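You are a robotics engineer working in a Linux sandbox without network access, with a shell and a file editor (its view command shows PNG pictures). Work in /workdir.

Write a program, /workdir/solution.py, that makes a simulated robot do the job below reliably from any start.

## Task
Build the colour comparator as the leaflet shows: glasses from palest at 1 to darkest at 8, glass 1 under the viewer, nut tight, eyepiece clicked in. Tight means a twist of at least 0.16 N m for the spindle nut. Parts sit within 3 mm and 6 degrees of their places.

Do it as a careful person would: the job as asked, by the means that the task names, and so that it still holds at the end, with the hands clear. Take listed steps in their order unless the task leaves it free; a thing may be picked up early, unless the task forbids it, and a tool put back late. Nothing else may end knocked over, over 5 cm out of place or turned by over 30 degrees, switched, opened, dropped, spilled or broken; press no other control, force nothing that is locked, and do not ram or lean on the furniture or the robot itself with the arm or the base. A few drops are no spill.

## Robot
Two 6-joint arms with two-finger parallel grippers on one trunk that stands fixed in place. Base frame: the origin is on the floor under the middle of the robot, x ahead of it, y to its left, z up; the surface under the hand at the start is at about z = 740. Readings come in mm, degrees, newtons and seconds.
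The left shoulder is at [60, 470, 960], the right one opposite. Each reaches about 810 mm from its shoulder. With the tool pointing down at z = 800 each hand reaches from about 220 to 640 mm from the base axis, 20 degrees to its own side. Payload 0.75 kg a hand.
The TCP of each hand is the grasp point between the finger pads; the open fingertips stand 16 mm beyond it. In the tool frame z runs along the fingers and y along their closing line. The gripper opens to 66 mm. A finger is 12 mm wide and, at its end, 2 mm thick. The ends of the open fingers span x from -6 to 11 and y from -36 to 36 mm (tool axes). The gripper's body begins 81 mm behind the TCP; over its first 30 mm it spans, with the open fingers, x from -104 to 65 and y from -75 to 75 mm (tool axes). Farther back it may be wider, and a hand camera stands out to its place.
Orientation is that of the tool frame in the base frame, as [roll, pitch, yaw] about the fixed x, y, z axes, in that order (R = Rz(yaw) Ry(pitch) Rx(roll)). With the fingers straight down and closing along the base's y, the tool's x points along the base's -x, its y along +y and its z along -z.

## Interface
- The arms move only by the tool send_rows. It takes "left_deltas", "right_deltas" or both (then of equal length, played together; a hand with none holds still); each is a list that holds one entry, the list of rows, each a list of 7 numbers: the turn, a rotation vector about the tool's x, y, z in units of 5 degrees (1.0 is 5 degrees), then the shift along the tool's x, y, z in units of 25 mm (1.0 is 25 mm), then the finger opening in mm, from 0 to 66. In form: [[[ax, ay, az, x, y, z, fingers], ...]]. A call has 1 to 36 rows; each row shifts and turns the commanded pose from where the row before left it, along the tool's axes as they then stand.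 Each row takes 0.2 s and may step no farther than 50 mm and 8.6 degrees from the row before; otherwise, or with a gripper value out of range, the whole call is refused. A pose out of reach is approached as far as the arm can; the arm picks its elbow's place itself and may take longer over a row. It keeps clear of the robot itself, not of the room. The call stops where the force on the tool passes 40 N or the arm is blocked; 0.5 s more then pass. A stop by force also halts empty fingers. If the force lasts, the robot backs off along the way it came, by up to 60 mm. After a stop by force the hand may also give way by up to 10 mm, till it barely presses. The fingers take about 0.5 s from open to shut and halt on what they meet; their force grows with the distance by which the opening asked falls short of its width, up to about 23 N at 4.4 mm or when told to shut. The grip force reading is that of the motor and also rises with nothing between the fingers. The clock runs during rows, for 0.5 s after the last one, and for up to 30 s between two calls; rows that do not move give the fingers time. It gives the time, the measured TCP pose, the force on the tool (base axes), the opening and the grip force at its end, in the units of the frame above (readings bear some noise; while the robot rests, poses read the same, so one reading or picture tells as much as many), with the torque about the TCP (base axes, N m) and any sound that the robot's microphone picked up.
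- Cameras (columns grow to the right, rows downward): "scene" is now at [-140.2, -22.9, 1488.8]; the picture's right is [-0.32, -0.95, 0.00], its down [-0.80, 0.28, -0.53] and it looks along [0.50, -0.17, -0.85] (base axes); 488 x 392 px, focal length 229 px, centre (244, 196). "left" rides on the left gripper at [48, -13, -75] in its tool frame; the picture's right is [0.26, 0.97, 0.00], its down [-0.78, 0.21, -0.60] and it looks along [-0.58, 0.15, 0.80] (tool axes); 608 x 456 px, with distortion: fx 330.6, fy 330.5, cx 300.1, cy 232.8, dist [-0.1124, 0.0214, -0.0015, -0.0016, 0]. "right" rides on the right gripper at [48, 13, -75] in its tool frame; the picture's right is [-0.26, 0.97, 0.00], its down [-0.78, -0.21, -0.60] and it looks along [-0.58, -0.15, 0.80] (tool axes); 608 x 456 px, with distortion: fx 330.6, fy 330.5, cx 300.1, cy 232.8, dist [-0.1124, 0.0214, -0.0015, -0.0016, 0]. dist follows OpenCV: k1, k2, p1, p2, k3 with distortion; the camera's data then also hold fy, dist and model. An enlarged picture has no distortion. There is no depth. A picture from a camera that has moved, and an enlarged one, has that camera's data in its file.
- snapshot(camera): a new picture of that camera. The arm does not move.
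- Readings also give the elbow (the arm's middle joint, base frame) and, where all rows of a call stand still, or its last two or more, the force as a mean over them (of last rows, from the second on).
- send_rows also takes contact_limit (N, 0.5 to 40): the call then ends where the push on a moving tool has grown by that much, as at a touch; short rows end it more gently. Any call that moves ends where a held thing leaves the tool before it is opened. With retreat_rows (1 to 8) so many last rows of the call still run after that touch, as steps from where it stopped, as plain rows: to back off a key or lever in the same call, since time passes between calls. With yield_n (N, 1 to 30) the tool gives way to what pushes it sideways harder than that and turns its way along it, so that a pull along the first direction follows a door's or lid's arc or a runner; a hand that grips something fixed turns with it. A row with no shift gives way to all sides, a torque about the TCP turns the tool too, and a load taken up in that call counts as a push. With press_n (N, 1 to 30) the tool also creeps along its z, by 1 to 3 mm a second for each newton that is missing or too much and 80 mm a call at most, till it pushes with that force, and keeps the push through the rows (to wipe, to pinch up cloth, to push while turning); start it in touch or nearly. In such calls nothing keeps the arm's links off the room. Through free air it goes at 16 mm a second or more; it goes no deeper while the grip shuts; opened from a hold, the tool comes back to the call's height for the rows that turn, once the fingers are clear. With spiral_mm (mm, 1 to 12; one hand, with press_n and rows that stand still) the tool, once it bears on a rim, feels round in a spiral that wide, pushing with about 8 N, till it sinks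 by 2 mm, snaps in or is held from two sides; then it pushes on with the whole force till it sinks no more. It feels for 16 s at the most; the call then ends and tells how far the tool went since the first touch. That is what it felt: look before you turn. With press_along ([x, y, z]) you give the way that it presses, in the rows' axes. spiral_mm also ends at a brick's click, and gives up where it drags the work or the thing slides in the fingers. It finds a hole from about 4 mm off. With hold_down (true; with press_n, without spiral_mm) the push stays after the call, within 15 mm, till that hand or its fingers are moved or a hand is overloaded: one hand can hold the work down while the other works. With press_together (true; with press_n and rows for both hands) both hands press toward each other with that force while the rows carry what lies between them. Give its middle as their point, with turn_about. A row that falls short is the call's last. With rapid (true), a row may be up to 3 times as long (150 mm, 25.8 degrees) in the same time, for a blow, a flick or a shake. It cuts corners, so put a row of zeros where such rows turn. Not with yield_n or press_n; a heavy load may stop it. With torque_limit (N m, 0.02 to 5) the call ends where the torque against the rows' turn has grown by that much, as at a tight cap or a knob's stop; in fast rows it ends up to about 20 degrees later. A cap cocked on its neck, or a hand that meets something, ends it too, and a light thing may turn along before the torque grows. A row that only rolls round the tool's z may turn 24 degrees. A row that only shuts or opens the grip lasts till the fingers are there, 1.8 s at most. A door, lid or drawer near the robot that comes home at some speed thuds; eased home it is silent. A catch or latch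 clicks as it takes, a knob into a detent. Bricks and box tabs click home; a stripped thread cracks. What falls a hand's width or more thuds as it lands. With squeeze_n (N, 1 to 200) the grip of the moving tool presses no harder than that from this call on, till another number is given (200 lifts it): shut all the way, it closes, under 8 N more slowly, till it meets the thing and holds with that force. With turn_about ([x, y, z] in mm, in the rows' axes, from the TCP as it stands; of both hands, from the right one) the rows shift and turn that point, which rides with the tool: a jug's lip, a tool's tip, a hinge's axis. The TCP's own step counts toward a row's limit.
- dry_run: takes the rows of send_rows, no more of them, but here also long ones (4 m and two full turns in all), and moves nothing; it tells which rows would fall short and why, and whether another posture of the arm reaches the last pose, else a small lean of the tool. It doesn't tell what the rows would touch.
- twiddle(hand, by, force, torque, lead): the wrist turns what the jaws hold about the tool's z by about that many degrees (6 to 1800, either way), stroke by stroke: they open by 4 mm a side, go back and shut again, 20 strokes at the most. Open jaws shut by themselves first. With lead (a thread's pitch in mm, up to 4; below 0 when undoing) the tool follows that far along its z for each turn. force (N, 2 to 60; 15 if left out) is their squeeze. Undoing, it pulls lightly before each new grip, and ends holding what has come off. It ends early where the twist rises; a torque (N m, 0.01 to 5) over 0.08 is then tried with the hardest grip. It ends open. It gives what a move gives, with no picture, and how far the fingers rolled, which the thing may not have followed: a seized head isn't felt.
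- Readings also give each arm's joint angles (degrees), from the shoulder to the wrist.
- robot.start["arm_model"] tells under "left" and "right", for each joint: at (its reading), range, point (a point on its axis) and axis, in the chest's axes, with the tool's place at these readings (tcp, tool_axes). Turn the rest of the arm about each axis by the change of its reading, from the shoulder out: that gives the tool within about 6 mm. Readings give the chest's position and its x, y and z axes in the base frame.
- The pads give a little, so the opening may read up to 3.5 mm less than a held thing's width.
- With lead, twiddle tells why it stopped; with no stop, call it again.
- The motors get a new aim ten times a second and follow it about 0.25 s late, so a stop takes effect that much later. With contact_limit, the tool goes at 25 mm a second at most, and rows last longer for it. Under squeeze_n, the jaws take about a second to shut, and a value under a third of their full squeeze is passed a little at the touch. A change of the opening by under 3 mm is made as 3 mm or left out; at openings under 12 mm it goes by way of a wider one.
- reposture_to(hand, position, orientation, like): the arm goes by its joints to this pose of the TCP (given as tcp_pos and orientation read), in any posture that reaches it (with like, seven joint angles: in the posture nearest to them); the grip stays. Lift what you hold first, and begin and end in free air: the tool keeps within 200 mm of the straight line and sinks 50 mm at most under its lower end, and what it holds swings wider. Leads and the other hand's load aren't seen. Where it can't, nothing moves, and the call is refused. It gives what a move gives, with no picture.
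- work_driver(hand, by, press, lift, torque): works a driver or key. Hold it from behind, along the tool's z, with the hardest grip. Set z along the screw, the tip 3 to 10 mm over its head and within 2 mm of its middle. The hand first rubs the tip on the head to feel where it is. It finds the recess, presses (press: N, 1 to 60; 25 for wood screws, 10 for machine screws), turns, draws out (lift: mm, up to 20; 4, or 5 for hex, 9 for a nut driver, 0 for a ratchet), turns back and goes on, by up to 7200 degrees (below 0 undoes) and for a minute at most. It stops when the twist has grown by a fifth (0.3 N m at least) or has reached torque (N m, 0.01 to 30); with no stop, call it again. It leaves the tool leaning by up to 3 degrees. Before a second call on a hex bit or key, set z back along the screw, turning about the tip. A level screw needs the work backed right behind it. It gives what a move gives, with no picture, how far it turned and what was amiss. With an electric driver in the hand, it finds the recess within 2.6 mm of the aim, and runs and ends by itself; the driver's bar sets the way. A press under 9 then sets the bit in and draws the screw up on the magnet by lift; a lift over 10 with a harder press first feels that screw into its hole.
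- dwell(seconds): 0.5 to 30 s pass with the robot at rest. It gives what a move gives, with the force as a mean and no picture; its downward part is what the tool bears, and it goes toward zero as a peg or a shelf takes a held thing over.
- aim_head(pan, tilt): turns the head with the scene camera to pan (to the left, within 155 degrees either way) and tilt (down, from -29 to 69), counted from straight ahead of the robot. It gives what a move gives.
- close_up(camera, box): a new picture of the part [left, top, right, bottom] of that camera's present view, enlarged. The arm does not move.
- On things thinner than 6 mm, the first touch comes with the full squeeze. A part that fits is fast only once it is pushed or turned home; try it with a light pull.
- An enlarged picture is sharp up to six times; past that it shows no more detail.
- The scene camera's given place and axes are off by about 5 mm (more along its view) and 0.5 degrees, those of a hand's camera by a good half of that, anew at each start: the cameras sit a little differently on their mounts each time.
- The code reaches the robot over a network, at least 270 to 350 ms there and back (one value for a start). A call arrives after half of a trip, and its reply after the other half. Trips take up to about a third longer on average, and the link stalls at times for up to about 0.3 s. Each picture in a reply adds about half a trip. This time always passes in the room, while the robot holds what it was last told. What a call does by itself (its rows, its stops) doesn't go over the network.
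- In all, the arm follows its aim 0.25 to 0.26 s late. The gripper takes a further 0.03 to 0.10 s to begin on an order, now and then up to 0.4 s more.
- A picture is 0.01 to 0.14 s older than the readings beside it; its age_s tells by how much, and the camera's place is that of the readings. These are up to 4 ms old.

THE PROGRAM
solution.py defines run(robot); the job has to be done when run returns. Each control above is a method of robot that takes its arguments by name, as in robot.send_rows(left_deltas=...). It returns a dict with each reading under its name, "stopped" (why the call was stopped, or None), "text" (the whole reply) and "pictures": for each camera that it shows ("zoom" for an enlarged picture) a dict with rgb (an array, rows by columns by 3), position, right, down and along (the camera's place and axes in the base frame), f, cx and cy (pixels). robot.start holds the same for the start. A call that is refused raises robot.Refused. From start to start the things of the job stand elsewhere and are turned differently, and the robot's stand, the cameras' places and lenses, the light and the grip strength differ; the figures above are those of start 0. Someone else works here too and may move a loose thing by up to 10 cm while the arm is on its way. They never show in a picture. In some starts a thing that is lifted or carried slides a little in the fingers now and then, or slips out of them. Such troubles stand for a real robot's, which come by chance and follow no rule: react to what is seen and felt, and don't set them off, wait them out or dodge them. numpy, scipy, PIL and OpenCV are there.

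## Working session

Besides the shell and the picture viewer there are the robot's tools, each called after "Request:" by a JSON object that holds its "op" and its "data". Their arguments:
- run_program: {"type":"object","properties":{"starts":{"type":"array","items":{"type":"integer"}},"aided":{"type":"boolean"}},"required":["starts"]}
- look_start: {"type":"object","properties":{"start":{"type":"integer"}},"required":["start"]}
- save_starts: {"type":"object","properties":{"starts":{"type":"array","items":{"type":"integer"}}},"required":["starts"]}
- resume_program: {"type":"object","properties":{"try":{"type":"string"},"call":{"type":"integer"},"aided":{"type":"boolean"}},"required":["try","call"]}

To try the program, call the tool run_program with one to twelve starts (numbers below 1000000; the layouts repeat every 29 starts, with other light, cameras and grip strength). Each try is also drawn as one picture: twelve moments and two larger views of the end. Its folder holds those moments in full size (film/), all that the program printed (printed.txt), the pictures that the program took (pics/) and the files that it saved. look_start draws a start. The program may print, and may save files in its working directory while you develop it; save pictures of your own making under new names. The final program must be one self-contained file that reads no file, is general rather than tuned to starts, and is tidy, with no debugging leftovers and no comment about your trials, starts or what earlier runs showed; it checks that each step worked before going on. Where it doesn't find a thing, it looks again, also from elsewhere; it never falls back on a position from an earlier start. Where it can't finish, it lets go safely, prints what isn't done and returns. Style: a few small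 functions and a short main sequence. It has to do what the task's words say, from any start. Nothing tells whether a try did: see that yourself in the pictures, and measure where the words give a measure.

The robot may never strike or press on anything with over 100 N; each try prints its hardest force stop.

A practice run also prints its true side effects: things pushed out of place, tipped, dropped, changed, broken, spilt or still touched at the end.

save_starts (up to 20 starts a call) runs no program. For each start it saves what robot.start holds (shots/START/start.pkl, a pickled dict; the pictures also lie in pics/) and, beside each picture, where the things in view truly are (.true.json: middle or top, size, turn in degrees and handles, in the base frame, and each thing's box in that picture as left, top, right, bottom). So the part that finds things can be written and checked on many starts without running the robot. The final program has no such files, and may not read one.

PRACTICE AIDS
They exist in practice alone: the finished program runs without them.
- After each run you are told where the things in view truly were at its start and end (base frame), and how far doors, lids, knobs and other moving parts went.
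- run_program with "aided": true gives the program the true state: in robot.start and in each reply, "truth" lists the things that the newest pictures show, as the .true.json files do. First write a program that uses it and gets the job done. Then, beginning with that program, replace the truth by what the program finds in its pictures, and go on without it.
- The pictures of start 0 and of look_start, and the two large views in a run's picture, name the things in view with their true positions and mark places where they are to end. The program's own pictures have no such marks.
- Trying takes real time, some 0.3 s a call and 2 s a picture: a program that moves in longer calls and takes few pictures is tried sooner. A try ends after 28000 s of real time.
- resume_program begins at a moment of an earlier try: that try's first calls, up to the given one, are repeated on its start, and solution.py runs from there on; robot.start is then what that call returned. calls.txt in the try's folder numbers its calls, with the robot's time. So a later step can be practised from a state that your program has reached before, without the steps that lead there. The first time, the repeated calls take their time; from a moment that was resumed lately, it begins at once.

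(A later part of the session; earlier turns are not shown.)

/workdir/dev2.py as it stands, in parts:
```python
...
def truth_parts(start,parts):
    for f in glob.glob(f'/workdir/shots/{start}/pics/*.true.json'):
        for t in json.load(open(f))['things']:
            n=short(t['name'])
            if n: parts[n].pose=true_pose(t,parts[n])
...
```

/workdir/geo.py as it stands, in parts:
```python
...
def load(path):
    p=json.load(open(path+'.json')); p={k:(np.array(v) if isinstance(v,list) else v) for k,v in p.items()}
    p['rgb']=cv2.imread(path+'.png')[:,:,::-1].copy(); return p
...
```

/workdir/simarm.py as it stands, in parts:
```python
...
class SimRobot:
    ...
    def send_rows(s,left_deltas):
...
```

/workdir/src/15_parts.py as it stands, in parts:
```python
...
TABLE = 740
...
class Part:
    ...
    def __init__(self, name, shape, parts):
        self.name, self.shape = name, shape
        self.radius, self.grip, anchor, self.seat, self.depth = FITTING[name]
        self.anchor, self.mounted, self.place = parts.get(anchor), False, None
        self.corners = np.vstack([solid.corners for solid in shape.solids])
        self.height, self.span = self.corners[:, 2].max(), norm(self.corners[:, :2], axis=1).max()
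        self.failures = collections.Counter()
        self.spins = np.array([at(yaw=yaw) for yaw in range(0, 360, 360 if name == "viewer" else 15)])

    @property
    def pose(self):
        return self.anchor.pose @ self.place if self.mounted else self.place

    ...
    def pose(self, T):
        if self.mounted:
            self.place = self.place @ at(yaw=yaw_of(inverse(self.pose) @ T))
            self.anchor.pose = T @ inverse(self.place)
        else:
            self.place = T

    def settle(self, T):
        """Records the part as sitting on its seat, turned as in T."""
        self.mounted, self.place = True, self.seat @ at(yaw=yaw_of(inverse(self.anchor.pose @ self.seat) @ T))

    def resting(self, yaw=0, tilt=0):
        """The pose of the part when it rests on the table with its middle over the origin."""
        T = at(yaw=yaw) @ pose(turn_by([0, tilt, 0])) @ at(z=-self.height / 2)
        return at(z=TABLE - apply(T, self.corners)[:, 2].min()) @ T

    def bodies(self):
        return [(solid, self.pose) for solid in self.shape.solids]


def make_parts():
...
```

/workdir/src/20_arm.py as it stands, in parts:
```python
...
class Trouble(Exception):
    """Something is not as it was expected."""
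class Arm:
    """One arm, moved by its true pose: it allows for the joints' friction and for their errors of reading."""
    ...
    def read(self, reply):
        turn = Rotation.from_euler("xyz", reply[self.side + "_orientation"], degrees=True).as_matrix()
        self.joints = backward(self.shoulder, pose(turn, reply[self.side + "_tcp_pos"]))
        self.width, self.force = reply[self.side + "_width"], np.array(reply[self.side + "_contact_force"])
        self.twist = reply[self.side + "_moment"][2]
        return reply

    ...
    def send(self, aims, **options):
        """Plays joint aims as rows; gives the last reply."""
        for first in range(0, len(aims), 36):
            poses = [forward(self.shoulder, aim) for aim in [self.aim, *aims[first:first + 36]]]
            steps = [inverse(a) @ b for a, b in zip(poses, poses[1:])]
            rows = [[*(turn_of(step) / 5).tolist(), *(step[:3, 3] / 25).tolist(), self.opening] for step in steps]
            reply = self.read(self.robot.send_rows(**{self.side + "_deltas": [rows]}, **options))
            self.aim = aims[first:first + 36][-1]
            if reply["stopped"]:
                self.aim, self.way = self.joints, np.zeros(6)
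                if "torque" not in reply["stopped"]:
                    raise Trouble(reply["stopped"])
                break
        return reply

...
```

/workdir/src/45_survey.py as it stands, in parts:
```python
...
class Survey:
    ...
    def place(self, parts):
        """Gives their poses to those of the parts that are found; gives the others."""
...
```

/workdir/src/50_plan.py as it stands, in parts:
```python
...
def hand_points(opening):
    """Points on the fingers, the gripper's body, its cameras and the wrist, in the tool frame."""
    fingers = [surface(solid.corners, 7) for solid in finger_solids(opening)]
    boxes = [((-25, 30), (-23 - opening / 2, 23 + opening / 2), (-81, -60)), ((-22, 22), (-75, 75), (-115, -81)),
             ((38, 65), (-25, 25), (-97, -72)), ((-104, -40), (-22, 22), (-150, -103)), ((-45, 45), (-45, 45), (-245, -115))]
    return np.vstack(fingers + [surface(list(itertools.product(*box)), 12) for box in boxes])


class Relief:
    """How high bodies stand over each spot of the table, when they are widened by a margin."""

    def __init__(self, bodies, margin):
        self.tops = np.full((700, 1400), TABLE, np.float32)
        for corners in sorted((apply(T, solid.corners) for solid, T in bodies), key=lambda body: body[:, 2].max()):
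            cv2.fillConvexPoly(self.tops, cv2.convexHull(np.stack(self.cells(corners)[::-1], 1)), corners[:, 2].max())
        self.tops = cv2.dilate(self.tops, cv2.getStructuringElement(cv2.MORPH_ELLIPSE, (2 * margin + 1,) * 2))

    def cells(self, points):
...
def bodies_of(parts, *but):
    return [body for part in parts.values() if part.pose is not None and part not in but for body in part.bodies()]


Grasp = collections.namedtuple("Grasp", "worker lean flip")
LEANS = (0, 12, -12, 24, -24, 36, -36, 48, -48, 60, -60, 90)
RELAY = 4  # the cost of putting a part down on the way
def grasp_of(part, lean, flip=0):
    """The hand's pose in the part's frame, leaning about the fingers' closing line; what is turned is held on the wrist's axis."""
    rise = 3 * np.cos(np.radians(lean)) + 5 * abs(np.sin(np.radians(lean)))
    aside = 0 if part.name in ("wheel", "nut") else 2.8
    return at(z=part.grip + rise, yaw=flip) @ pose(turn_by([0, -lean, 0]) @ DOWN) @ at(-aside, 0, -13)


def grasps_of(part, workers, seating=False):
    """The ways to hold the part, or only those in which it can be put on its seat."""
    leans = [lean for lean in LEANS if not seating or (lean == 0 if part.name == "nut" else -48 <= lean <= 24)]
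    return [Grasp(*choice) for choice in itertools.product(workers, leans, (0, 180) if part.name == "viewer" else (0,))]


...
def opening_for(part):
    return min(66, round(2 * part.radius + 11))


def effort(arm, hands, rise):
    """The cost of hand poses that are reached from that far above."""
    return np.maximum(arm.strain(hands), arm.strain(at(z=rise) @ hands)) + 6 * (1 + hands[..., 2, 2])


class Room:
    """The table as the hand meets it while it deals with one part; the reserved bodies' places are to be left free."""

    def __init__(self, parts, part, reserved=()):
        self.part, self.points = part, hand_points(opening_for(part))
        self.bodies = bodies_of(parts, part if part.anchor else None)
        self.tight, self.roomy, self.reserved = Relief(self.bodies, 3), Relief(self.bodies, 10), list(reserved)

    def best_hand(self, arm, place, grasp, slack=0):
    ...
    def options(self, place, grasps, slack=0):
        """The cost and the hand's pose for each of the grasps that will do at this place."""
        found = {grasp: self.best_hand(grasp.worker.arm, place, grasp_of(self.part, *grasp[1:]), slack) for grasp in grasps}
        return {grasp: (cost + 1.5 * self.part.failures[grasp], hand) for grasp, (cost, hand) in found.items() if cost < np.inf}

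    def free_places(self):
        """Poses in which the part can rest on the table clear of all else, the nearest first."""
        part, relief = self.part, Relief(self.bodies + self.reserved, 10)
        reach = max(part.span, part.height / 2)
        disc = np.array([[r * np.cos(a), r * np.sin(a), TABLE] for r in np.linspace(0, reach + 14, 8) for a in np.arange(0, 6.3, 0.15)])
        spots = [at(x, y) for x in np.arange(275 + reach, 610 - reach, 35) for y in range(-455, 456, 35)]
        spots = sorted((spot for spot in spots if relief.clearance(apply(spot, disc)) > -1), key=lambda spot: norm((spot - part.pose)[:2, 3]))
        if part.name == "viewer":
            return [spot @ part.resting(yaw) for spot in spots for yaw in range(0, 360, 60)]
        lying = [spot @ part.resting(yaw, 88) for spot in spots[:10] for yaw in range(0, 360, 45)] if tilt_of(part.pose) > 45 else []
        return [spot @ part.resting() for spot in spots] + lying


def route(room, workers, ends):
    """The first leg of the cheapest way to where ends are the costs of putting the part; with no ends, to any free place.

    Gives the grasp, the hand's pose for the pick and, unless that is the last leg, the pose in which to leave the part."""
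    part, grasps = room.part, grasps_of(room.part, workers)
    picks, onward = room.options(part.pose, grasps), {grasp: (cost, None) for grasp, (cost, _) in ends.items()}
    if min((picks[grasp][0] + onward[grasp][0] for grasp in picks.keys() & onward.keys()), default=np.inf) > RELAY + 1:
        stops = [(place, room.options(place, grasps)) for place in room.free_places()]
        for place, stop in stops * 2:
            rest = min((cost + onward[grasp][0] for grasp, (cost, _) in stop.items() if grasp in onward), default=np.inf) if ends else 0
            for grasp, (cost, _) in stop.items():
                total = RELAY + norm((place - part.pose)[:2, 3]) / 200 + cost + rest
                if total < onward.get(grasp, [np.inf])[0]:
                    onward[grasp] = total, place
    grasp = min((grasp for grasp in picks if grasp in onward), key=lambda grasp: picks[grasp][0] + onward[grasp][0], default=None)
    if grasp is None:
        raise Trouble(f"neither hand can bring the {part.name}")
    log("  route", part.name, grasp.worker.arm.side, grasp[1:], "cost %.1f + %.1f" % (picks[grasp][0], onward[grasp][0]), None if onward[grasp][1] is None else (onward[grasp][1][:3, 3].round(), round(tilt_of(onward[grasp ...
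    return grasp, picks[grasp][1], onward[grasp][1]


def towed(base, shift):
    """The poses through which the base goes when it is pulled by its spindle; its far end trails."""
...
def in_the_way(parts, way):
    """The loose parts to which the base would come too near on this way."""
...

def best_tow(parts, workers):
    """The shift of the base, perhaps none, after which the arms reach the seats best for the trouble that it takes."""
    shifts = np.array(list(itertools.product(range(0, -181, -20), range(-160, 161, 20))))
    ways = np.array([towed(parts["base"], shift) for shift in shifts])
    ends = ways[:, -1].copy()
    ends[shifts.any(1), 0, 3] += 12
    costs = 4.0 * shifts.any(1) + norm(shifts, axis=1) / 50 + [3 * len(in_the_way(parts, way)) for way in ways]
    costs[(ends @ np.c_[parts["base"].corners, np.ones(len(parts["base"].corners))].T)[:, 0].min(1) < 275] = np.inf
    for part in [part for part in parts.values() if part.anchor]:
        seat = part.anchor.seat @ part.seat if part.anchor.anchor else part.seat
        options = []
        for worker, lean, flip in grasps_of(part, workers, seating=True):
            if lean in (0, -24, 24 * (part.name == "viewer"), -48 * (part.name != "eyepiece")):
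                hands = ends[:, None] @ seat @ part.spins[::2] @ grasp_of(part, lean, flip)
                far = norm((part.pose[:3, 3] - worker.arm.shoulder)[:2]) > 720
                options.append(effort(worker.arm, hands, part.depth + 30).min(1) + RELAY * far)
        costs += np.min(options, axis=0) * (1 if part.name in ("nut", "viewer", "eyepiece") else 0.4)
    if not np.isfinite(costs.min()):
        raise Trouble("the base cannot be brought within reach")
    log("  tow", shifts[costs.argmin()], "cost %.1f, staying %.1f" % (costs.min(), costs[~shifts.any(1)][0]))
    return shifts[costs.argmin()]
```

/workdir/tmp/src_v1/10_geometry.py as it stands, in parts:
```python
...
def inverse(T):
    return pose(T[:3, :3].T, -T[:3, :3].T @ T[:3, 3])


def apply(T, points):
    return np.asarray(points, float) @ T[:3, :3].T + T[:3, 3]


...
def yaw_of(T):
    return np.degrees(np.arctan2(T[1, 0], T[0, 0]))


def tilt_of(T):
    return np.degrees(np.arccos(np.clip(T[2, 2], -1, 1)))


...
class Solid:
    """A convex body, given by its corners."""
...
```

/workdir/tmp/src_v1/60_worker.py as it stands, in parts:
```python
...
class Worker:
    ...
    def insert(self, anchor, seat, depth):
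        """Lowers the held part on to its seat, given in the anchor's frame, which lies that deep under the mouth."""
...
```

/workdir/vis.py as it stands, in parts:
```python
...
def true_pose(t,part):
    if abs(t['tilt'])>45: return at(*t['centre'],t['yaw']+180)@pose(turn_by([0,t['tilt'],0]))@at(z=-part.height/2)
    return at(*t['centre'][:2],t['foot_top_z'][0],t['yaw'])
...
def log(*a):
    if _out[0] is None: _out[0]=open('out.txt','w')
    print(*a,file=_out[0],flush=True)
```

```bash
cd /workdir && cat runs/026_start0/solution.py; grep -v "lower" runs/027_start0/out.txt | head -50 | cut -c1-200; grep -v "   lower" runs/030_start0/out.txt | cut -c1-170 | head -70
```

```text
import sys; sys.path.insert(0,'/workdir')
from devmount import *
@dev
def run(robot):
    W,Ws,parts=setup(robot,'/workdir/runs/022_start0/state_wheel.pkl'); base,wheel=parts['base'],parts['wheel']
    w=W['right']; a=w.arm; park(Ws,w)
    turn=wrap(yaw_of(base.pose)-yaw_of(wheel.pose)); log('turn',turn)
    c,hand=Room(parts,wheel).best_hand(a,wheel.pose,grasp_of(wheel,0)); log(backward(a.shoulder,hand))
    w.pick(wheel,hand); turn=wrap(yaw_of(base.pose)-yaw_of(wheel.pose)); a.roll(-turn); w.release(34,30); tr(robot.last,'wheel')
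    w.eye.attend(wheel,variances(1,1,1,.5,.5,3)); w.look(wheel); log('wheel yaw',yaw_of(wheel.pose),yaw_of(base.pose)); tr(robot.last,'wheel')
    save_state(robot,W,'turned')
    p=parts['cover']; seat=at(-40,0,63)
    w,S=fetch(robot,Ws,'cover',base,seat,(0,12,-12,-24,24)); w.insert(base,S,25); tr(robot.last,'cover','wheel'); w.release(34,35); tr(robot.last,'cover','wheel'); seen(w,p,base,seat)
    save_state(robot,W,'cover')
    p=parts['nut']; seat=at(-40,0,84)
    w,S=fetch(robot,Ws,'nut',base,seat,(0,)); w.insert(base,S,4); tr(robot.last,'nut','cover','wheel'); a=w.arm
    save_state(robot,W,'nut')
    for k in range(3):
        r=robot.twiddle(hand=a.side,by=720,force=15,torque=0.3,lead=1.25); log(r['text'][:900]); a.resync(r); log(gap(a.hand@w.hold,base.pose@S)); tr(r,'nut','cover','wheel')
        robot.snapshot(camera=a.side); tr(robot.last,'nut','cover','wheel')
    a.opening=40; w.release(40,35); robot.snapshot(camera=a.side); tr(robot.last,'nut','cover','wheel')
    save_state(robot,W,'tight')
  roll -140 None None -139.5 F [9.5 5.5 7.5] M [-0.12, 0.27, -0.03] [ 3.83 -0.49 -6.4 ] 26.7
   truth wheel [476.0, -111.0, 795.0] yaw -92.0 tilt 0 [785.0, 804.0]
   truth cover [475.0, -110.0, 812.0] yaw 106.0 tilt 0 [804.0, 820.0]
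   truth nut [475.0, -110.0, 835.0] yaw -56.0 tilt 0 [828.0, 843.0]
  roll 140 None None 139.4 F [5.9 7.2 6.3] M [-0.2, 0.23, 0.09] [ 0.5   3.65 -8.71] 26.2
   truth wheel [476.0, -111.0, 795.0] yaw -92.0 tilt 0 [785.0, 804.0]
   truth cover [475.0, -110.0, 812.0] yaw 105.0 tilt 0 [804.0, 820.0]
   truth nut [475.0, -110.0, 834.0] yaw 28.0 tilt 0 [827.0, 842.0]
  roll -140 None None -139.5 F [-13.1 -11.3  -0.5] M [0.21, -0.18, -0.05] [  0.45  -0.16 -10.31] 36.3
   truth wheel [476.0, -111.0, 795.0] yaw -92.0 tilt 0 [785.0, 804.0]
   truth cover [475.0, -110.0, 812.0] yaw 105.0 tilt 0 [804.0, 820.0]
   truth nut [475.0, -110.0, 834.0] yaw 28.0 tilt 0 [827.0, 842.0]
  roll 140 None None 139.6 F [6.4 5.3 3.7] M [-0.07, 0.33, 0.04] [ -0.01  -0.29 -12.22] 26.7
   truth wheel [476.0, -111.0, 795.0] yaw -92.0 tilt 0 [785.0, 804.0]
   truth cover [475.0, -110.0, 812.0] yaw 105.0 tilt 0 [804.0, 820.0]
   truth nut [475.0, -110.0, 833.0] yaw 103.0 tilt 0 [826.0, 841.0]
  roll -140 None None -139.9 F [-2.6 -2.1  0.1] M [-0.07, -0.03, -0.01] [  0.7   -0.41 -12.46] 36.6
   truth wheel [476.0, -111.0, 795.0] yaw -92.0 tilt 0 [785.0, 804.0]
   truth cover [475.0, -110.0, 812.0] yaw 105.0 tilt 0 [804.0, 820.0]
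   truth nut [475.0, -110.0, 833.0] yaw 103.0 tilt 0 [826.0, 841.0]
  roll 140 None None 139.3 F [-10.8  -8.9  -0.5] M [0.15, -0.09, 0.04] [  0.21   0.26 -13.4 ] 26.7
   truth wheel [476.0, -111.0, 795.0] yaw -92.0 tilt 0 [785.0, 804.0]
   truth cover [475.0, -110.0, 812.0] yaw 105.0 tilt 0 [804.0, 820.0]
   truth nut [475.0, -110.0, 832.0] yaw -168.0 tilt 0 [825.0, 840.0]
  roll -140 None None -139.8 F [-2.1 -1.7 -0.7] M [-0.04, -0.07, -0.01] [  0.42  -0.74 -13.8 ] 36.6
   truth wheel [476.0, -111.0, 795.0] yaw -92.0 tilt 0 [785.0, 804.0]
   truth cover [475.0, -110.0, 812.0] yaw 105.0 tilt 0 [804.0, 820.0]
   truth nut [475.0, -110.0, 832.0] yaw -169.0 tilt 0 [825.0, 840.0]
  roll 140 None None 139.7 F [-1.5 -1.7 -0.2] M [0.06, 0.21, 0.04] [  0.29  -0.   -14.21] 26.7
   truth wheel [476.0, -111.0, 795.0] yaw -92.0 tilt 0 [785.0, 804.0]
   truth cover [475.0, -110.0, 812.0] yaw 105.0 tilt 0 [804.0, 820.0]
   truth nut [475.0, -110.0, 831.0] yaw -79.0 tilt 0 [824.0, 839.0]
  roll -140 None None -139.5 F [-6.9 -6.3 -2.3] M [0.25, -0.21, -0.05] [  0.23  -1.   -14.87] 36.6
   truth wheel [476.0, -111.0, 795.0] yaw -92.0 tilt 0 [785.0, 804.0]
   truth cover [475.0, -110.0, 812.0] yaw 105.0 tilt 0 [804.0, 820.0]
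   truth nut [475.0, -110.0, 831.0] yaw -79.0 tilt 0 [824.0, 839.0]
  roll 140 None None 139.6 F [-6.  -4.4  0.8] M [0.3, -0.12, 0.02] [ -0.16  -0.62 -15.23] 26.9
   truth wheel [476.0, -111.0, 795.0] yaw -92.0 tilt 0 [785.0, 804.0]
   truth cover [475.0, -110.0, 812.0] yaw 105.0 tilt 0 [804.0, 820.0]
   truth nut [475.0, -110.0, 830.0] yaw 5.0 tilt 0 [823.0, 838.0]
  roll -140 None None -139.4 F [-10.7  -8.9  -1.4] M [0.21, -0.16, -0.07] [  1.27  -0.84 -14.06] 35.9
   truth wheel [476.0, -111.0, 795.0] yaw -92.0 tilt 0 [785.0, 804.0]
   truth cover [475.0, -110.0, 812.0] yaw 105.0 tilt 0 [804.0, 820.0]
   truth nut [475.0, -110.0, 830.0] yaw 5.0 tilt 0 [823.0, 838.0]
  roll 140 None None 139.5 F [-0.8 -0.6  0.6] M [0.05, 0.24, 0.11] [  0.07   0.43 -14.61] 27.1
   truth wheel [476.0, -111.0, 795.0] yaw -92.0 tilt 0 [785.0, 804.0]
   truth cover [475.0, -110.0, 812.0] yaw 105.0 tilt 0 [804.0, 820.0]
   truth nut [475.0, -110.0, 829.0] yaw 88.0 tilt 0 [822.0, 837.0]
  roll -140 None None -139.6 F [-7.8 -6.3 -1.8] M [0.22, -0.17, -0.08] [  0.97  -0.64 -13.77] 36.1
   truth wheel [476.0, -111.0, 795.0] yaw -92.0 tilt 0 [785.0, 804.0]
  route cell right 0 cost 0.0 + 0.0 None
  fit001 cell     share 0.83 n 177 inn [-0.3 -0.6  1.4  0.4  0.1 -0. ] sd [4.4 4.7 2.3 0.8 0.8 3.1] 0.1s
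  width 32.0 err [ 0.33  0.03 -1.08  0.1  -0.13  0.08]
  fit002 cell     share 0.83 n 161 inn [ 0.1  0.5  0.9  0.2 -0.1 -0. ] sd [2.  0.7 1.  0.6 1.5 1.5] 0.2s
  hold [ 0.43  0.37 -1.99 -0.08  0.02  0.11]
  put cost 2.409245559720219e-05 [ 33.  36.  79.  -0.  64. -72.]
  fit003 cell     share 0.89 n 161 inn [ 0.1 -0.1  0.  -0.1 -0.1  0. ] sd [0.9 1.9 1.  1.5 0.7 1.5] 0.3s
  fit004 base     share 0.87 n 170 inn [-1.4  0.1 -1.5 -0.1  0.2  0. ] sd [3.5 3.4 1.8 0.5 0.5 3. ] 0.4s
   truth cell [475.0, -201.0, 801.0] yaw -120.0 tilt 1 [763.0, 839.0]
   truth cell [475.0, -201.0, 801.0] yaw -120.0 tilt 1 [763.0, 839.0]
   truth cell [474.0, -202.0, 800.0] yaw -119.0 tilt 0 [763.0, 838.0]
  fit005 cell     share 0.92 n 149 inn [-0.3 -0.9 -2.  -0.2 -0.1  0. ] sd [1.5 1.5 1.5 2.  2.  3. ] 0.4s
  seen 0.9194630872483222 [-0.3  -0.87 -2.03 -0.15 -0.07  0.  ]
CHECKPOINT cell call 246
  route shield right 0 cost 0.0 + 2.0 None
  fit006 shield   share 0.69 n 204 inn [ 0.9  0.9 -1.5 -0.1  0.2  0. ] sd [4.3 4.2 1.7 0.7 0.7 3.1] 0.1s
  width 39.8 err [-1.   -0.21 -0.7   0.32  0.27 -0.16]
  fit007 shield   share 0.68 n 197 inn [ 0.1 -0.4 -0.6 -0.3  0.3  0. ] sd [1.6 1.1 1.  0.9 1.3 1.5] 0.2s
  hold [-1.51 -0.36 -0.11  0.59 -0.3  -0.18]
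  put cost 2.000256609521605 [33. 36. 79.  0. 65. 62.]
  fit008 shield   share 0.65 n 197 inn [ 0. -0. -0.  0.  0.  0.] sd [1.6 1.1 1.  0.9 1.3 1.5] 0.4s
  fit009 base     share 0.96 n 76 inn [-0.3 -0.8  0.1  0.   0.2 -0.2] sd [3.4 3.3 1.5 0.5 0.5 3. ] 0.4s
   truth cell [474.0, -201.0, 800.0] yaw -120.0 tilt 0 [763.0, 838.0]
   truth shield [475.0, -201.0, 810.0] yaw 164.0 tilt 0 [775.0, 845.0]
   truth cell [474.0, -201.0, 800.0] yaw -120.0 tilt 0 [763.0, 838.0]
   truth shield [475.0, -201.0, 810.0] yaw 164.0 tilt 0 [775.0, 845.0]
  fit010 shield   share 0.67 n 182 inn [ 0.1  0.7 -0.4  0.3 -0.  -0. ] sd [1.5 1.5 1.5 2.  2.  3. ] 0.5s
  seen 0.6703296703296703 [ 0.06  0.74 -0.37  0.34 -0.04 -0.  ]
CHECKPOINT shield call 275
  route viewer right 0 cost 0.1 + 0.0 None
  fit011 viewer   share 0.90 n 124 inn [ 1.3 -0.2 -0.8 -0.6  0.   1.1] sd [5.  4.1 1.5 0.4 0.5 3.1] 0.0s
  width 51.8 err [ 1.09 -0.11  1.    0.28 -0.24 -0.04]
  fit012 viewer   share 0.93 n 125 inn [-0.3 -0.2  0.4 -0.2 -0.3 -0. ] sd [0.4 1.3 1.  1.5 0.6 1.5] 0.2s
  hold [ 0.13  0.35  0.57 -0.01  0.5  -0.04]
  put cost 0.29542907483142145 [ 34.  35.  76.  -0.  69. 124.]
  fit013 viewer   share 0.94 n 125 inn [-0.  -0.1 -0.  -0.1  0.1  0.1] sd [0.4 1.3 1.  1.5 0.6 1.5] 0.4s
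  fit014 base     share 1.00 n 25 inn [ 0.4  0.1  0.1  0.  -0.  -0. ] sd [3.9 3.6 2.4 0.5 0.6 3. ] 0.4s
   truth shield [475.0, -201.0, 810.0] yaw 164.0 tilt 0 [775.0, 845.0]
   truth viewer [475.0, -191.0, 848.0] yaw -91.0 tilt 1 [834.0, 862.0]
   truth shield [475.0, -201.0, 810.0] yaw 164.0 tilt 0 [775.0, 845.0]
   truth viewer [475.0, -191.0, 848.0] yaw -91.0 tilt 0 [835.0, 861.0]
  fit015 viewer   share 0.94 n 125 inn [-0.3  1.2 -0.1  0.7  0.1 -0.1] sd [1.5 1.5 1.5 2.  2.  3. ] 0.5s
  seen 0.936 [-0.31  1.2  -0.09  0.67  0.09 -0.06]
CHECKPOINT viewer call 303
Traceback (most recent call last):
  File "/workdir/dev2.py", line 41, in run
    try: f(rec)
         ~^^^^^
  File "solution.py", line 17, in run
    w,S=fetch(robot,Ws,'eyepiece',v,seat,(0,12,-12,-24,24,-36,-48)); w.insert(v,S,10.6); tr(robot.last,'eyepiece','viewer')
        ~~~~~^^^^^^^^^^^^^^^^^^^^^^^^^^^^^^^^^^^^^^^^^^^^^^^^^^^^^^
  File "/workdir/devmount.py", line 16, in fetch
    w,hand,stage=route(Ws,room,{k:c for k,c in ends.items() if c<np.inf})
                 ~~~~~^^^^^^^^^^^^^^^^^^^^^^^^^^^^^^^^^^^^^^^^^^^^^^^^^^^
  File "/workdir/src/70_job.py", line 19, in route
    picks, onward = options(part.pose), {key: (cost, None) for key, cost in ends.items()}
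                    ~~~~~~~^^^^^^^^^^^
  File "/workdir/src/70_job.py", line 16, in options
    found = {key: room.best_hand(key[0].arm, place, grasp_of(part, key[1])) for key in itertools.product(workers, LEANS)}
                  ~~~~~~~~~~~~~~^^^^^^^^^^^^^^^^^^^^^^^^^^^^^^^^^^^^^^^^^^^
  File "/workdir/src/50_plan.py", line 62, in best_hand
    hands = place @ (self.part.spins if spins is None else spins) @ grasp
            ~~~~~~^~~~~~~~~~~~~~~~~~~~~~~~~~~~~~~~~~~~~~~~~~~~~~~
ValueError: matmul: Input operand 0 does not have enough dimensions (has 0, gufunc core with signature (n?,k),(k,m?)->(n?,m?) requires 1)
```

```bash
cd /workdir && python - <<'E'
s=open('src/15_parts.py').read()
s=s.replace('''        self.failures = collections.Counter()
        self.spins = np.array([at(yaw=yaw) for yaw in range(0, 360, 360 if name == "viewer" else 15)])
''','''        self.tries = collections.Counter()
        self.spins = np.array([at(-40 * (name == "base"), yaw=yaw) for yaw in range(0, 360, 360 if name == "viewer" else 15)])
''')
s=s.replace('''    def settle(self, T):
        """Records the part as sitting on its seat, turned as in T."""
        self.mounted, self.place = True, self.seat @ at(yaw=yaw_of(inverse(self.anchor.pose @ self.seat) @ T))
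''','''    def seated(self, T):
        """The place on its anchor which the part has when it sits on its seat, turned as in T."""
        return self.seat @ at(yaw=yaw_of(inverse(self.anchor.pose @ self.seat) @ T))
''')
s=s.replace('''    def bodies(self):
        return [(solid, self.pose) for solid in self.shape.solids]
''','''    def level(self):
        """Takes the part, or what carries it, to rest flat on the table."""
        if self.mounted:
            return self.anchor.level()
        T, lying = self.place, tilt_of(self.place) > 45
        yaw = np.degrees(np.arctan2(T[1, 2], T[0, 2])) if lying else yaw_of(T)
        self.place = at(*apply(T, [0, 0, self.height / 2])[:2]) @ self.resting(yaw, 88 * lying)

    def bodies(self, T=None):
        return [(solid, self.pose if T is None else T) for solid in self.shape.solids]
''')
open('src/15_parts.py','w').write(s)

s=open('src/20_arm.py').read()
s=s.replace('''            reply = self.read(self.robot.send_rows(**{self.side + "_deltas": [rows]}, **options))
''','''            try:
                reply = self.read(self.robot.send_rows(**{self.side + "_deltas": [rows]}, **options))
            except self.robot.Refused as refusal:
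                raise Trouble(refusal) from refusal
''')
open('src/20_arm.py','w').write(s)

s=open('src/50_plan.py').read()
s=s.replace('''    def __init__(self, bodies, margin):
        self.tops = np.full((700, 1400), TABLE, np.float32)
''','''    def __init__(self, bodies, margin, least=0):
        self.tops = np.full((700, 1400), TABLE, np.float32)
''').replace('''(2 * margin + 1,) * 2))
''','''(2 * margin + 1,) * 2)).clip(TABLE + least)
''')
s=s.replace("48, -48, 60, -60, 90)","48, -48, 60, -60, 90, -90)")
s=s.replace('''    def __init__(self, parts, part, reserved=()):
        self.part, self.points = part, hand_points(opening_for(part))
        self.bodies = bodies_of(parts, part if part.anchor else None)
        self.tight, self.roomy, self.reserved = Relief(self.bodies, 3), Relief(self.bodies, 10), list(reserved)
''','''    def __init__(self, part, bodies, reserved=()):
        self.part, self.points, self.taken = part, hand_points(opening_for(part)), [*bodies, *reserved]
        self.tight, self.roomy = Relief(bodies, 3), Relief(bodies, 10)
''')
s=s.replace("Relief(self.bodies + self.reserved, 10)","Relief(self.taken, 10)").replace("self.part.failures[grasp]","self.part.tries[grasp]")
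s=s.replace('''    def free_places(self):''','''    def picks(self, workers):
        return self.options(self.part.pose, grasps_of(self.part, workers), 5 * self.part.mounted)

    def free_places(self):''')
s=s.replace("picks, onward = room.options(part.pose, grasps), {","picks, onward = room.picks(workers), {")
a=s.index('def best_tow')
s=s[:a]+'''def on_base(part):
    return on_base(part.anchor) @ part.seat if part.anchor else np.eye(4)


def shut_in(parts, workers, place):
    """The loose parts near the base at which no hand will get when their turn comes, with the base at that place."""
    order, found = list(parts.values()), []
    for k, part in enumerate(order):
        if part.anchor and norm((part.pose - place)[:2, 3]) < 300:
            built = [body for other in order[:k] for body in other.bodies(place @ on_base(other))]
            if not Room(part, built + [body for other in order[k + 1:] for body in other.bodies()]).picks(workers):
                found.append(part)
    return found


def seating_costs(parts, workers, places):
    """How hard it is for the arms to get at the seats, for each of these places of the base."""
    costs = 0
    for part in [part for part in parts.values() if part.anchor]:
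        options = []
        for worker, lean, flip in grasps_of(part, workers, seating=True):
            if lean in (0, -24, 24 * (part.name == "viewer"), -48 * (part.name != "eyepiece")):
                hands = places[:, None] @ on_base(part) @ part.spins[::2] @ grasp_of(part, lean, flip)
                far = norm((part.pose[:3, 3] - worker.arm.shoulder)[:2]) > 720
                options.append(effort(worker.arm, hands, part.depth + 30).min(1) + RELAY * far)
        costs += np.min(options, axis=0) * (1 if part.name in ("nut", "viewer", "eyepiece") else 0.4)
    return costs


def best_tow(parts, workers):
    """The shift of the base, perhaps none, that makes the job easiest, and the parts that have to make way for it."""
    shifts = np.array(list(itertools.product(range(0, -181, -20), range(-160, 161, 20))))
    ways, moved = np.array([towed(parts["base"], shift) for shift in shifts]), shifts.any(1)
    costs = seating_costs(parts, workers, np.array([at(12 * far) @ way[-1] for way, far in zip(ways, moved)]))
    costs += 4 * moved + norm(shifts, axis=1) / 50 + [3 * len(in_the_way(parts, way)) for way in ways]
    costs[[far and apply(way[-1], parts["base"].corners)[:, 0].min() < 265 for way, far in zip(ways, moved)]] = np.inf
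    stuck = functools.cache(lambda part: not Room(part, bodies_of(parts, part)).picks(workers))
    best = np.inf, None, None
    for k in np.argsort(costs)[:25]:
        if costs[k] < best[0]:
            near = in_the_way(parts, ways[k])
            shut = [part for part in shut_in(parts, workers, ways[k, -1]) if part not in near]
            cost = costs[k] + 3 * len(shut) + 50 * sum(map(stuck, near + shut))
            best = min(best, (cost, shifts[k], [part for part in near + shut if not stuck(part)]), key=lambda plan: plan[0])
    if best[1] is None:
        raise Trouble("the base cannot be brought within reach")
    log("  tow", best[1], "cost %.1f, staying %.1f" % (best[0], costs[~moved][0]), [part.name for part in best[2]])
    return best[1:]
'''
open('src/50_plan.py','w').write(s)
E
cat > plantest.py <<'E'
import sys; sys.path.insert(0,'/workdir')
from dev2 import *
import vis,time
vis.log=lambda *a: None
class R: start=pickle.load(open('/workdir/shots/0/start.pkl','rb'))
class W:
    def __init__(s,side): s.arm=Arm(R,side)
Ws=[W('right'),W('left')]; ims=[]
for s in (map(int,sys.argv[1:]) if sys.argv[1:] else range(20)):
    P=make_parts(); truth_parts(s,P)
    try:
        for n,t in pickle.load(open(f'/workdir/tmp/mos{s}.pkl','rb'))[1].items(): P[n].pose=true_pose(t,P[n])
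    except FileNotFoundError: pass
    P={n:p for n,p in P.items() if p.pose is not None}; base=P['base']
    out=[]; t0=time.time(); t1=0
    try:
        for _ in range(8):
            shift,aside=best_tow(P,Ws); way=towed(base,shift)
            if aside:
                p=aside[0]; g,h,pl=route(Room(p,bodies_of(P,p),[(Solid(base.shape.solids[0].corners*1.6),T) for T in way]),Ws,{}); p.pose=pl; out.append('aside:'+p.name)
            elif shift.any():
                o=Room(base,bodies_of(P)).options(base.pose,grasps_of(base,Ws),5); g=min(o,key=lambda g:o[g][0]); out.append('tow%s:%s%d(%.1f)'%(shift,g.worker.arm.side[0],g.lean,o[g][0]))
                base.pose=way[-1]
            else: break
        t1=time.time()-t0; t0=time.time()
        for n,p in P.items():
            if not p.anchor: continue
            txt=n[:3]+':'
            for _ in range(4):
                room=Room(p,bodies_of(P,p)); ends=room.options(p.anchor.pose@p.seat,grasps_of(p,Ws,True),5)
                g,h,pl=route(room,Ws,ends); txt+='%s%d'%(g.worker.arm.side[0],g.lean)
                if pl is None: break
                p.pose=pl; txt+='>'
            p.mounted,p.place=True,p.seat; out.append(txt)
    except Trouble as e: out.append('!!! '+str(e))
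    sp=apply(base.pose,[-40,0,0])
    print(s,'R %.0f L %.0f'%tuple(norm((sp-w.arm.shoulder)[:2]) for w in Ws),'%.0f+%.0fs'%(t1,time.time()-t0),' '.join(out),flush=True)
E
(timeout 550 python plantest.py 0 1 2 3 4 5 6 7 8 9 2>&1 | tail -30 > tmp/p1.txt &  timeout 550 python plantest.py 10 11 12 13 14 15 16 17 18 19 2>&1 | tail -30 > tmp/p2.txt; wait; sleep 2; cat tmp/p1.txt tmp/p2.txt)
```

```text
0 R 550 L 714 1+2s fil:r0 whe:l-48 whi:r24 cre:r-36 yel:l-36 gol:l-36 ora:l-36 red:r12 bro:r12 bla:l0>r0 cov:r0 nut:r0 cel:r0 shi:r0 vie:r0 eye:r-48
1 R 547 L 595 2+1s tow[-60   0]:r12(2.1) fil:r12 whe:l12 whi:l0 cre:l12 yel:l24 gol:l24 ora:l-24 red:l-12 bro:l0 bla:l0 cov:r0 nut:r0 cel:l0 shi:r24 vie:r24 eye:r-48
2 R 532 L 655 2+3s tow[-160  -20]:r24(3.1) fil:r0 whe:l-36 whi:l24 cre:l24 yel:r24 gol:l24 ora:r12 red:r-36 bro:l0>r12 bla:l24 cov:r0 nut:r0 cel:r0 shi:r0 vie:r0 eye:r-48
3 R 573 L 563 2+4s tow[-140    0]:l24(2.6) fil:l12 whe:l0 whi:l12 cre:l12 yel:l0 gol:l0 ora:l0 red:l0 bro:l12 bla:l-12 cov:r12 nut:l0 cel:r0 shi:r0 vie:r-12 eye:r-90>r-48
4 R 566 L 659 2+4s tow[-40 -20]:r12(2.3) fil:l-48 whe:l24 whi:l-36 cre:l-36 yel:l24 gol:l24 ora:l-24 red:r12 bro:r24 bla:l0>r12 cov:r-12 nut:r0 cel:r-24 shi:r0 vie:r0 eye:r0
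5 R 541 L 731 3+13s tow[-40 -40]:r12(2.1) fil:r0 whe:l-48 whi:l0>r0 cre:r24 yel:r24 gol:r12 ora:r0 red:l-48 bro:r24 bla:l0>r0 cov:r0 nut:r0 cel:r0 shi:r-24 vie:r0 eye:r90>r-48
6 R 541 L 652 9+1s aside:black aside:nut tow[-60 -20]:r12(2.1) fil:r12 whe:l24 whi:l-36 cre:l-36 yel:r0 gol:l-36 ora:l24 red:l24 bro:r-36 bla:r0 cov:r-24 nut:r0 cel:r0 shi:r0 vie:r0 eye:r-48
7 R 556 L 636 2+6s tow[-40 -40]:r12(2.4) fil:l-36 whe:l24 whi:l-36 cre:l-36 yel:r12 gol:l12 ora:l-12 red:r-36 bro:l24 bla:l-36 cov:r-24 nut:r0 cel:r0 shi:r0 vie:r0 eye:r90>r-48
8 R 555 L 813 2+12s tow[-40   0]:r24(2.5) fil:r0 whe:l-36>r12 whi:r24 cre:r24 yel:r24 gol:l-12>r24 ora:l0>r24 red:r-36 bro:r24 bla:l0>r0 cov:r12 nut:r0 cel:r0 shi:r0 vie:r0 eye:r-90>r-48
9 R 559 L 692 5+8s aside:nut tow[-100 -100]:l36(3.2) fil:l24 whe:l-36 whi:l24 cre:l-36 yel:l0>r12 gol:l0>r0 ora:r-24 red:l-36 bro:l24 bla:l24 cov:r-24 nut:r0 cel:r24 shi:r24 vie:r-24 eye:r90>r-48
10 R 522 L 628 5+9s aside:cream aside:cell tow[-140  -20]:r24(2.5) fil:l24 whe:l-24 whi:r24 cre:r0 yel:l24 gol:l-36 ora:l12 red:l12 bro:l24 bla:r-48 cov:r0 nut:r0 cel:r24 shi:r-36 vie:r0 eye:r-90>r-48
11 R 690 L 574 1+19s fil:l0 whe:l12 whi:l0 cre:l0 yel:l0 gol:l12 ora:l12 red:l12 bro:l-36 bla:l-24 cov:r-36 nut:r0>l0 cel:l0 shi:l24 vie:r-48 eye:r-90>r-48
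12 R 577 L 683 1+14s fil:r12 whe:l-36 whi:l24 cre:l-36 yel:l-48 gol:r-24 ora:r12 red:r0 bro:r0 bla:l24 cov:r-24 nut:r0 cel:r24 shi:r24 vie:r0>r-24
13 R 819 L 515 5+18s aside:wheel aside:red tow[-40 160]:l24(2.5) fil:l0 whe:l0 whi:l0 yel:l0 gol:l0 ora:l24 red:l0 bla:l0 cov:r0>l0 nut:l0 cel:r-24>l12 shi:r0>l12 vie:r0>l12 eye:l60>l12
14 R 543 L 646 4+1s aside:cell tow[-120   40]:r12(2.2) fil:r0 whe:l24 whi:l-24 cre:l12 yel:l24 gol:r24 ora:l-36 red:r12 bro:l-36 cov:r0 nut:r0 cel:l12 shi:r0 vie:r0 eye:r-48
15 R 724 L 513 4+18s tow[-20  20]:l0(2.0) fil:r-48 whe:l0 whi:l-24 cre:l0 yel:l0 gol:l-24 ora:l0 red:l0 bro:l0 bla:l0 cov:r-48 nut:r0>l0 cel:r24 shi:r24 vie:r0>l12
16 R 611 L 548 5+5s aside:white tow[-80   0]:l12(2.1) fil:r-24 whe:l0 whi:l12 cre:l12 gol:l-24 ora:l0 bro:l0 bla:l0 cov:r12 nut:l0 cel:l24 shi:r-36 vie:r-36 eye:r90>l-48
17 R 539 L 661 7+7s aside:red aside:brown tow[-100  -40]:r24(2.5) fil:l24 whe:l24 whi:r24 cre:l24 yel:l-36 gol:l0>r12 red:r12 bro:r0 bla:l12 cov:r-36 nut:r0 cel:r24 shi:l12 vie:r12 eye:r-90>r-48
18 R 667 L 560 4+4s aside:cell tow[-60 -20]:l12(2.1) whe:l12 whi:l12 cre:l12 yel:l0 gol:l0 ora:l-36 red:l0 bro:l12 bla:l-24 cov:r24 nut:r0>l0 cel:r24 shi:r24 vie:r-36 eye:r-48
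19 R 512 L 805 1+9s fil:r0 whe:l12>r24 whi:l0>r0 yel:r12 gol:r0 ora:r0 red:r-36 bro:r0 bla:l0>r0 cov:r-12 nut:r0 cel:r0 shi:r0 vie:r-12 eye:r-48
```

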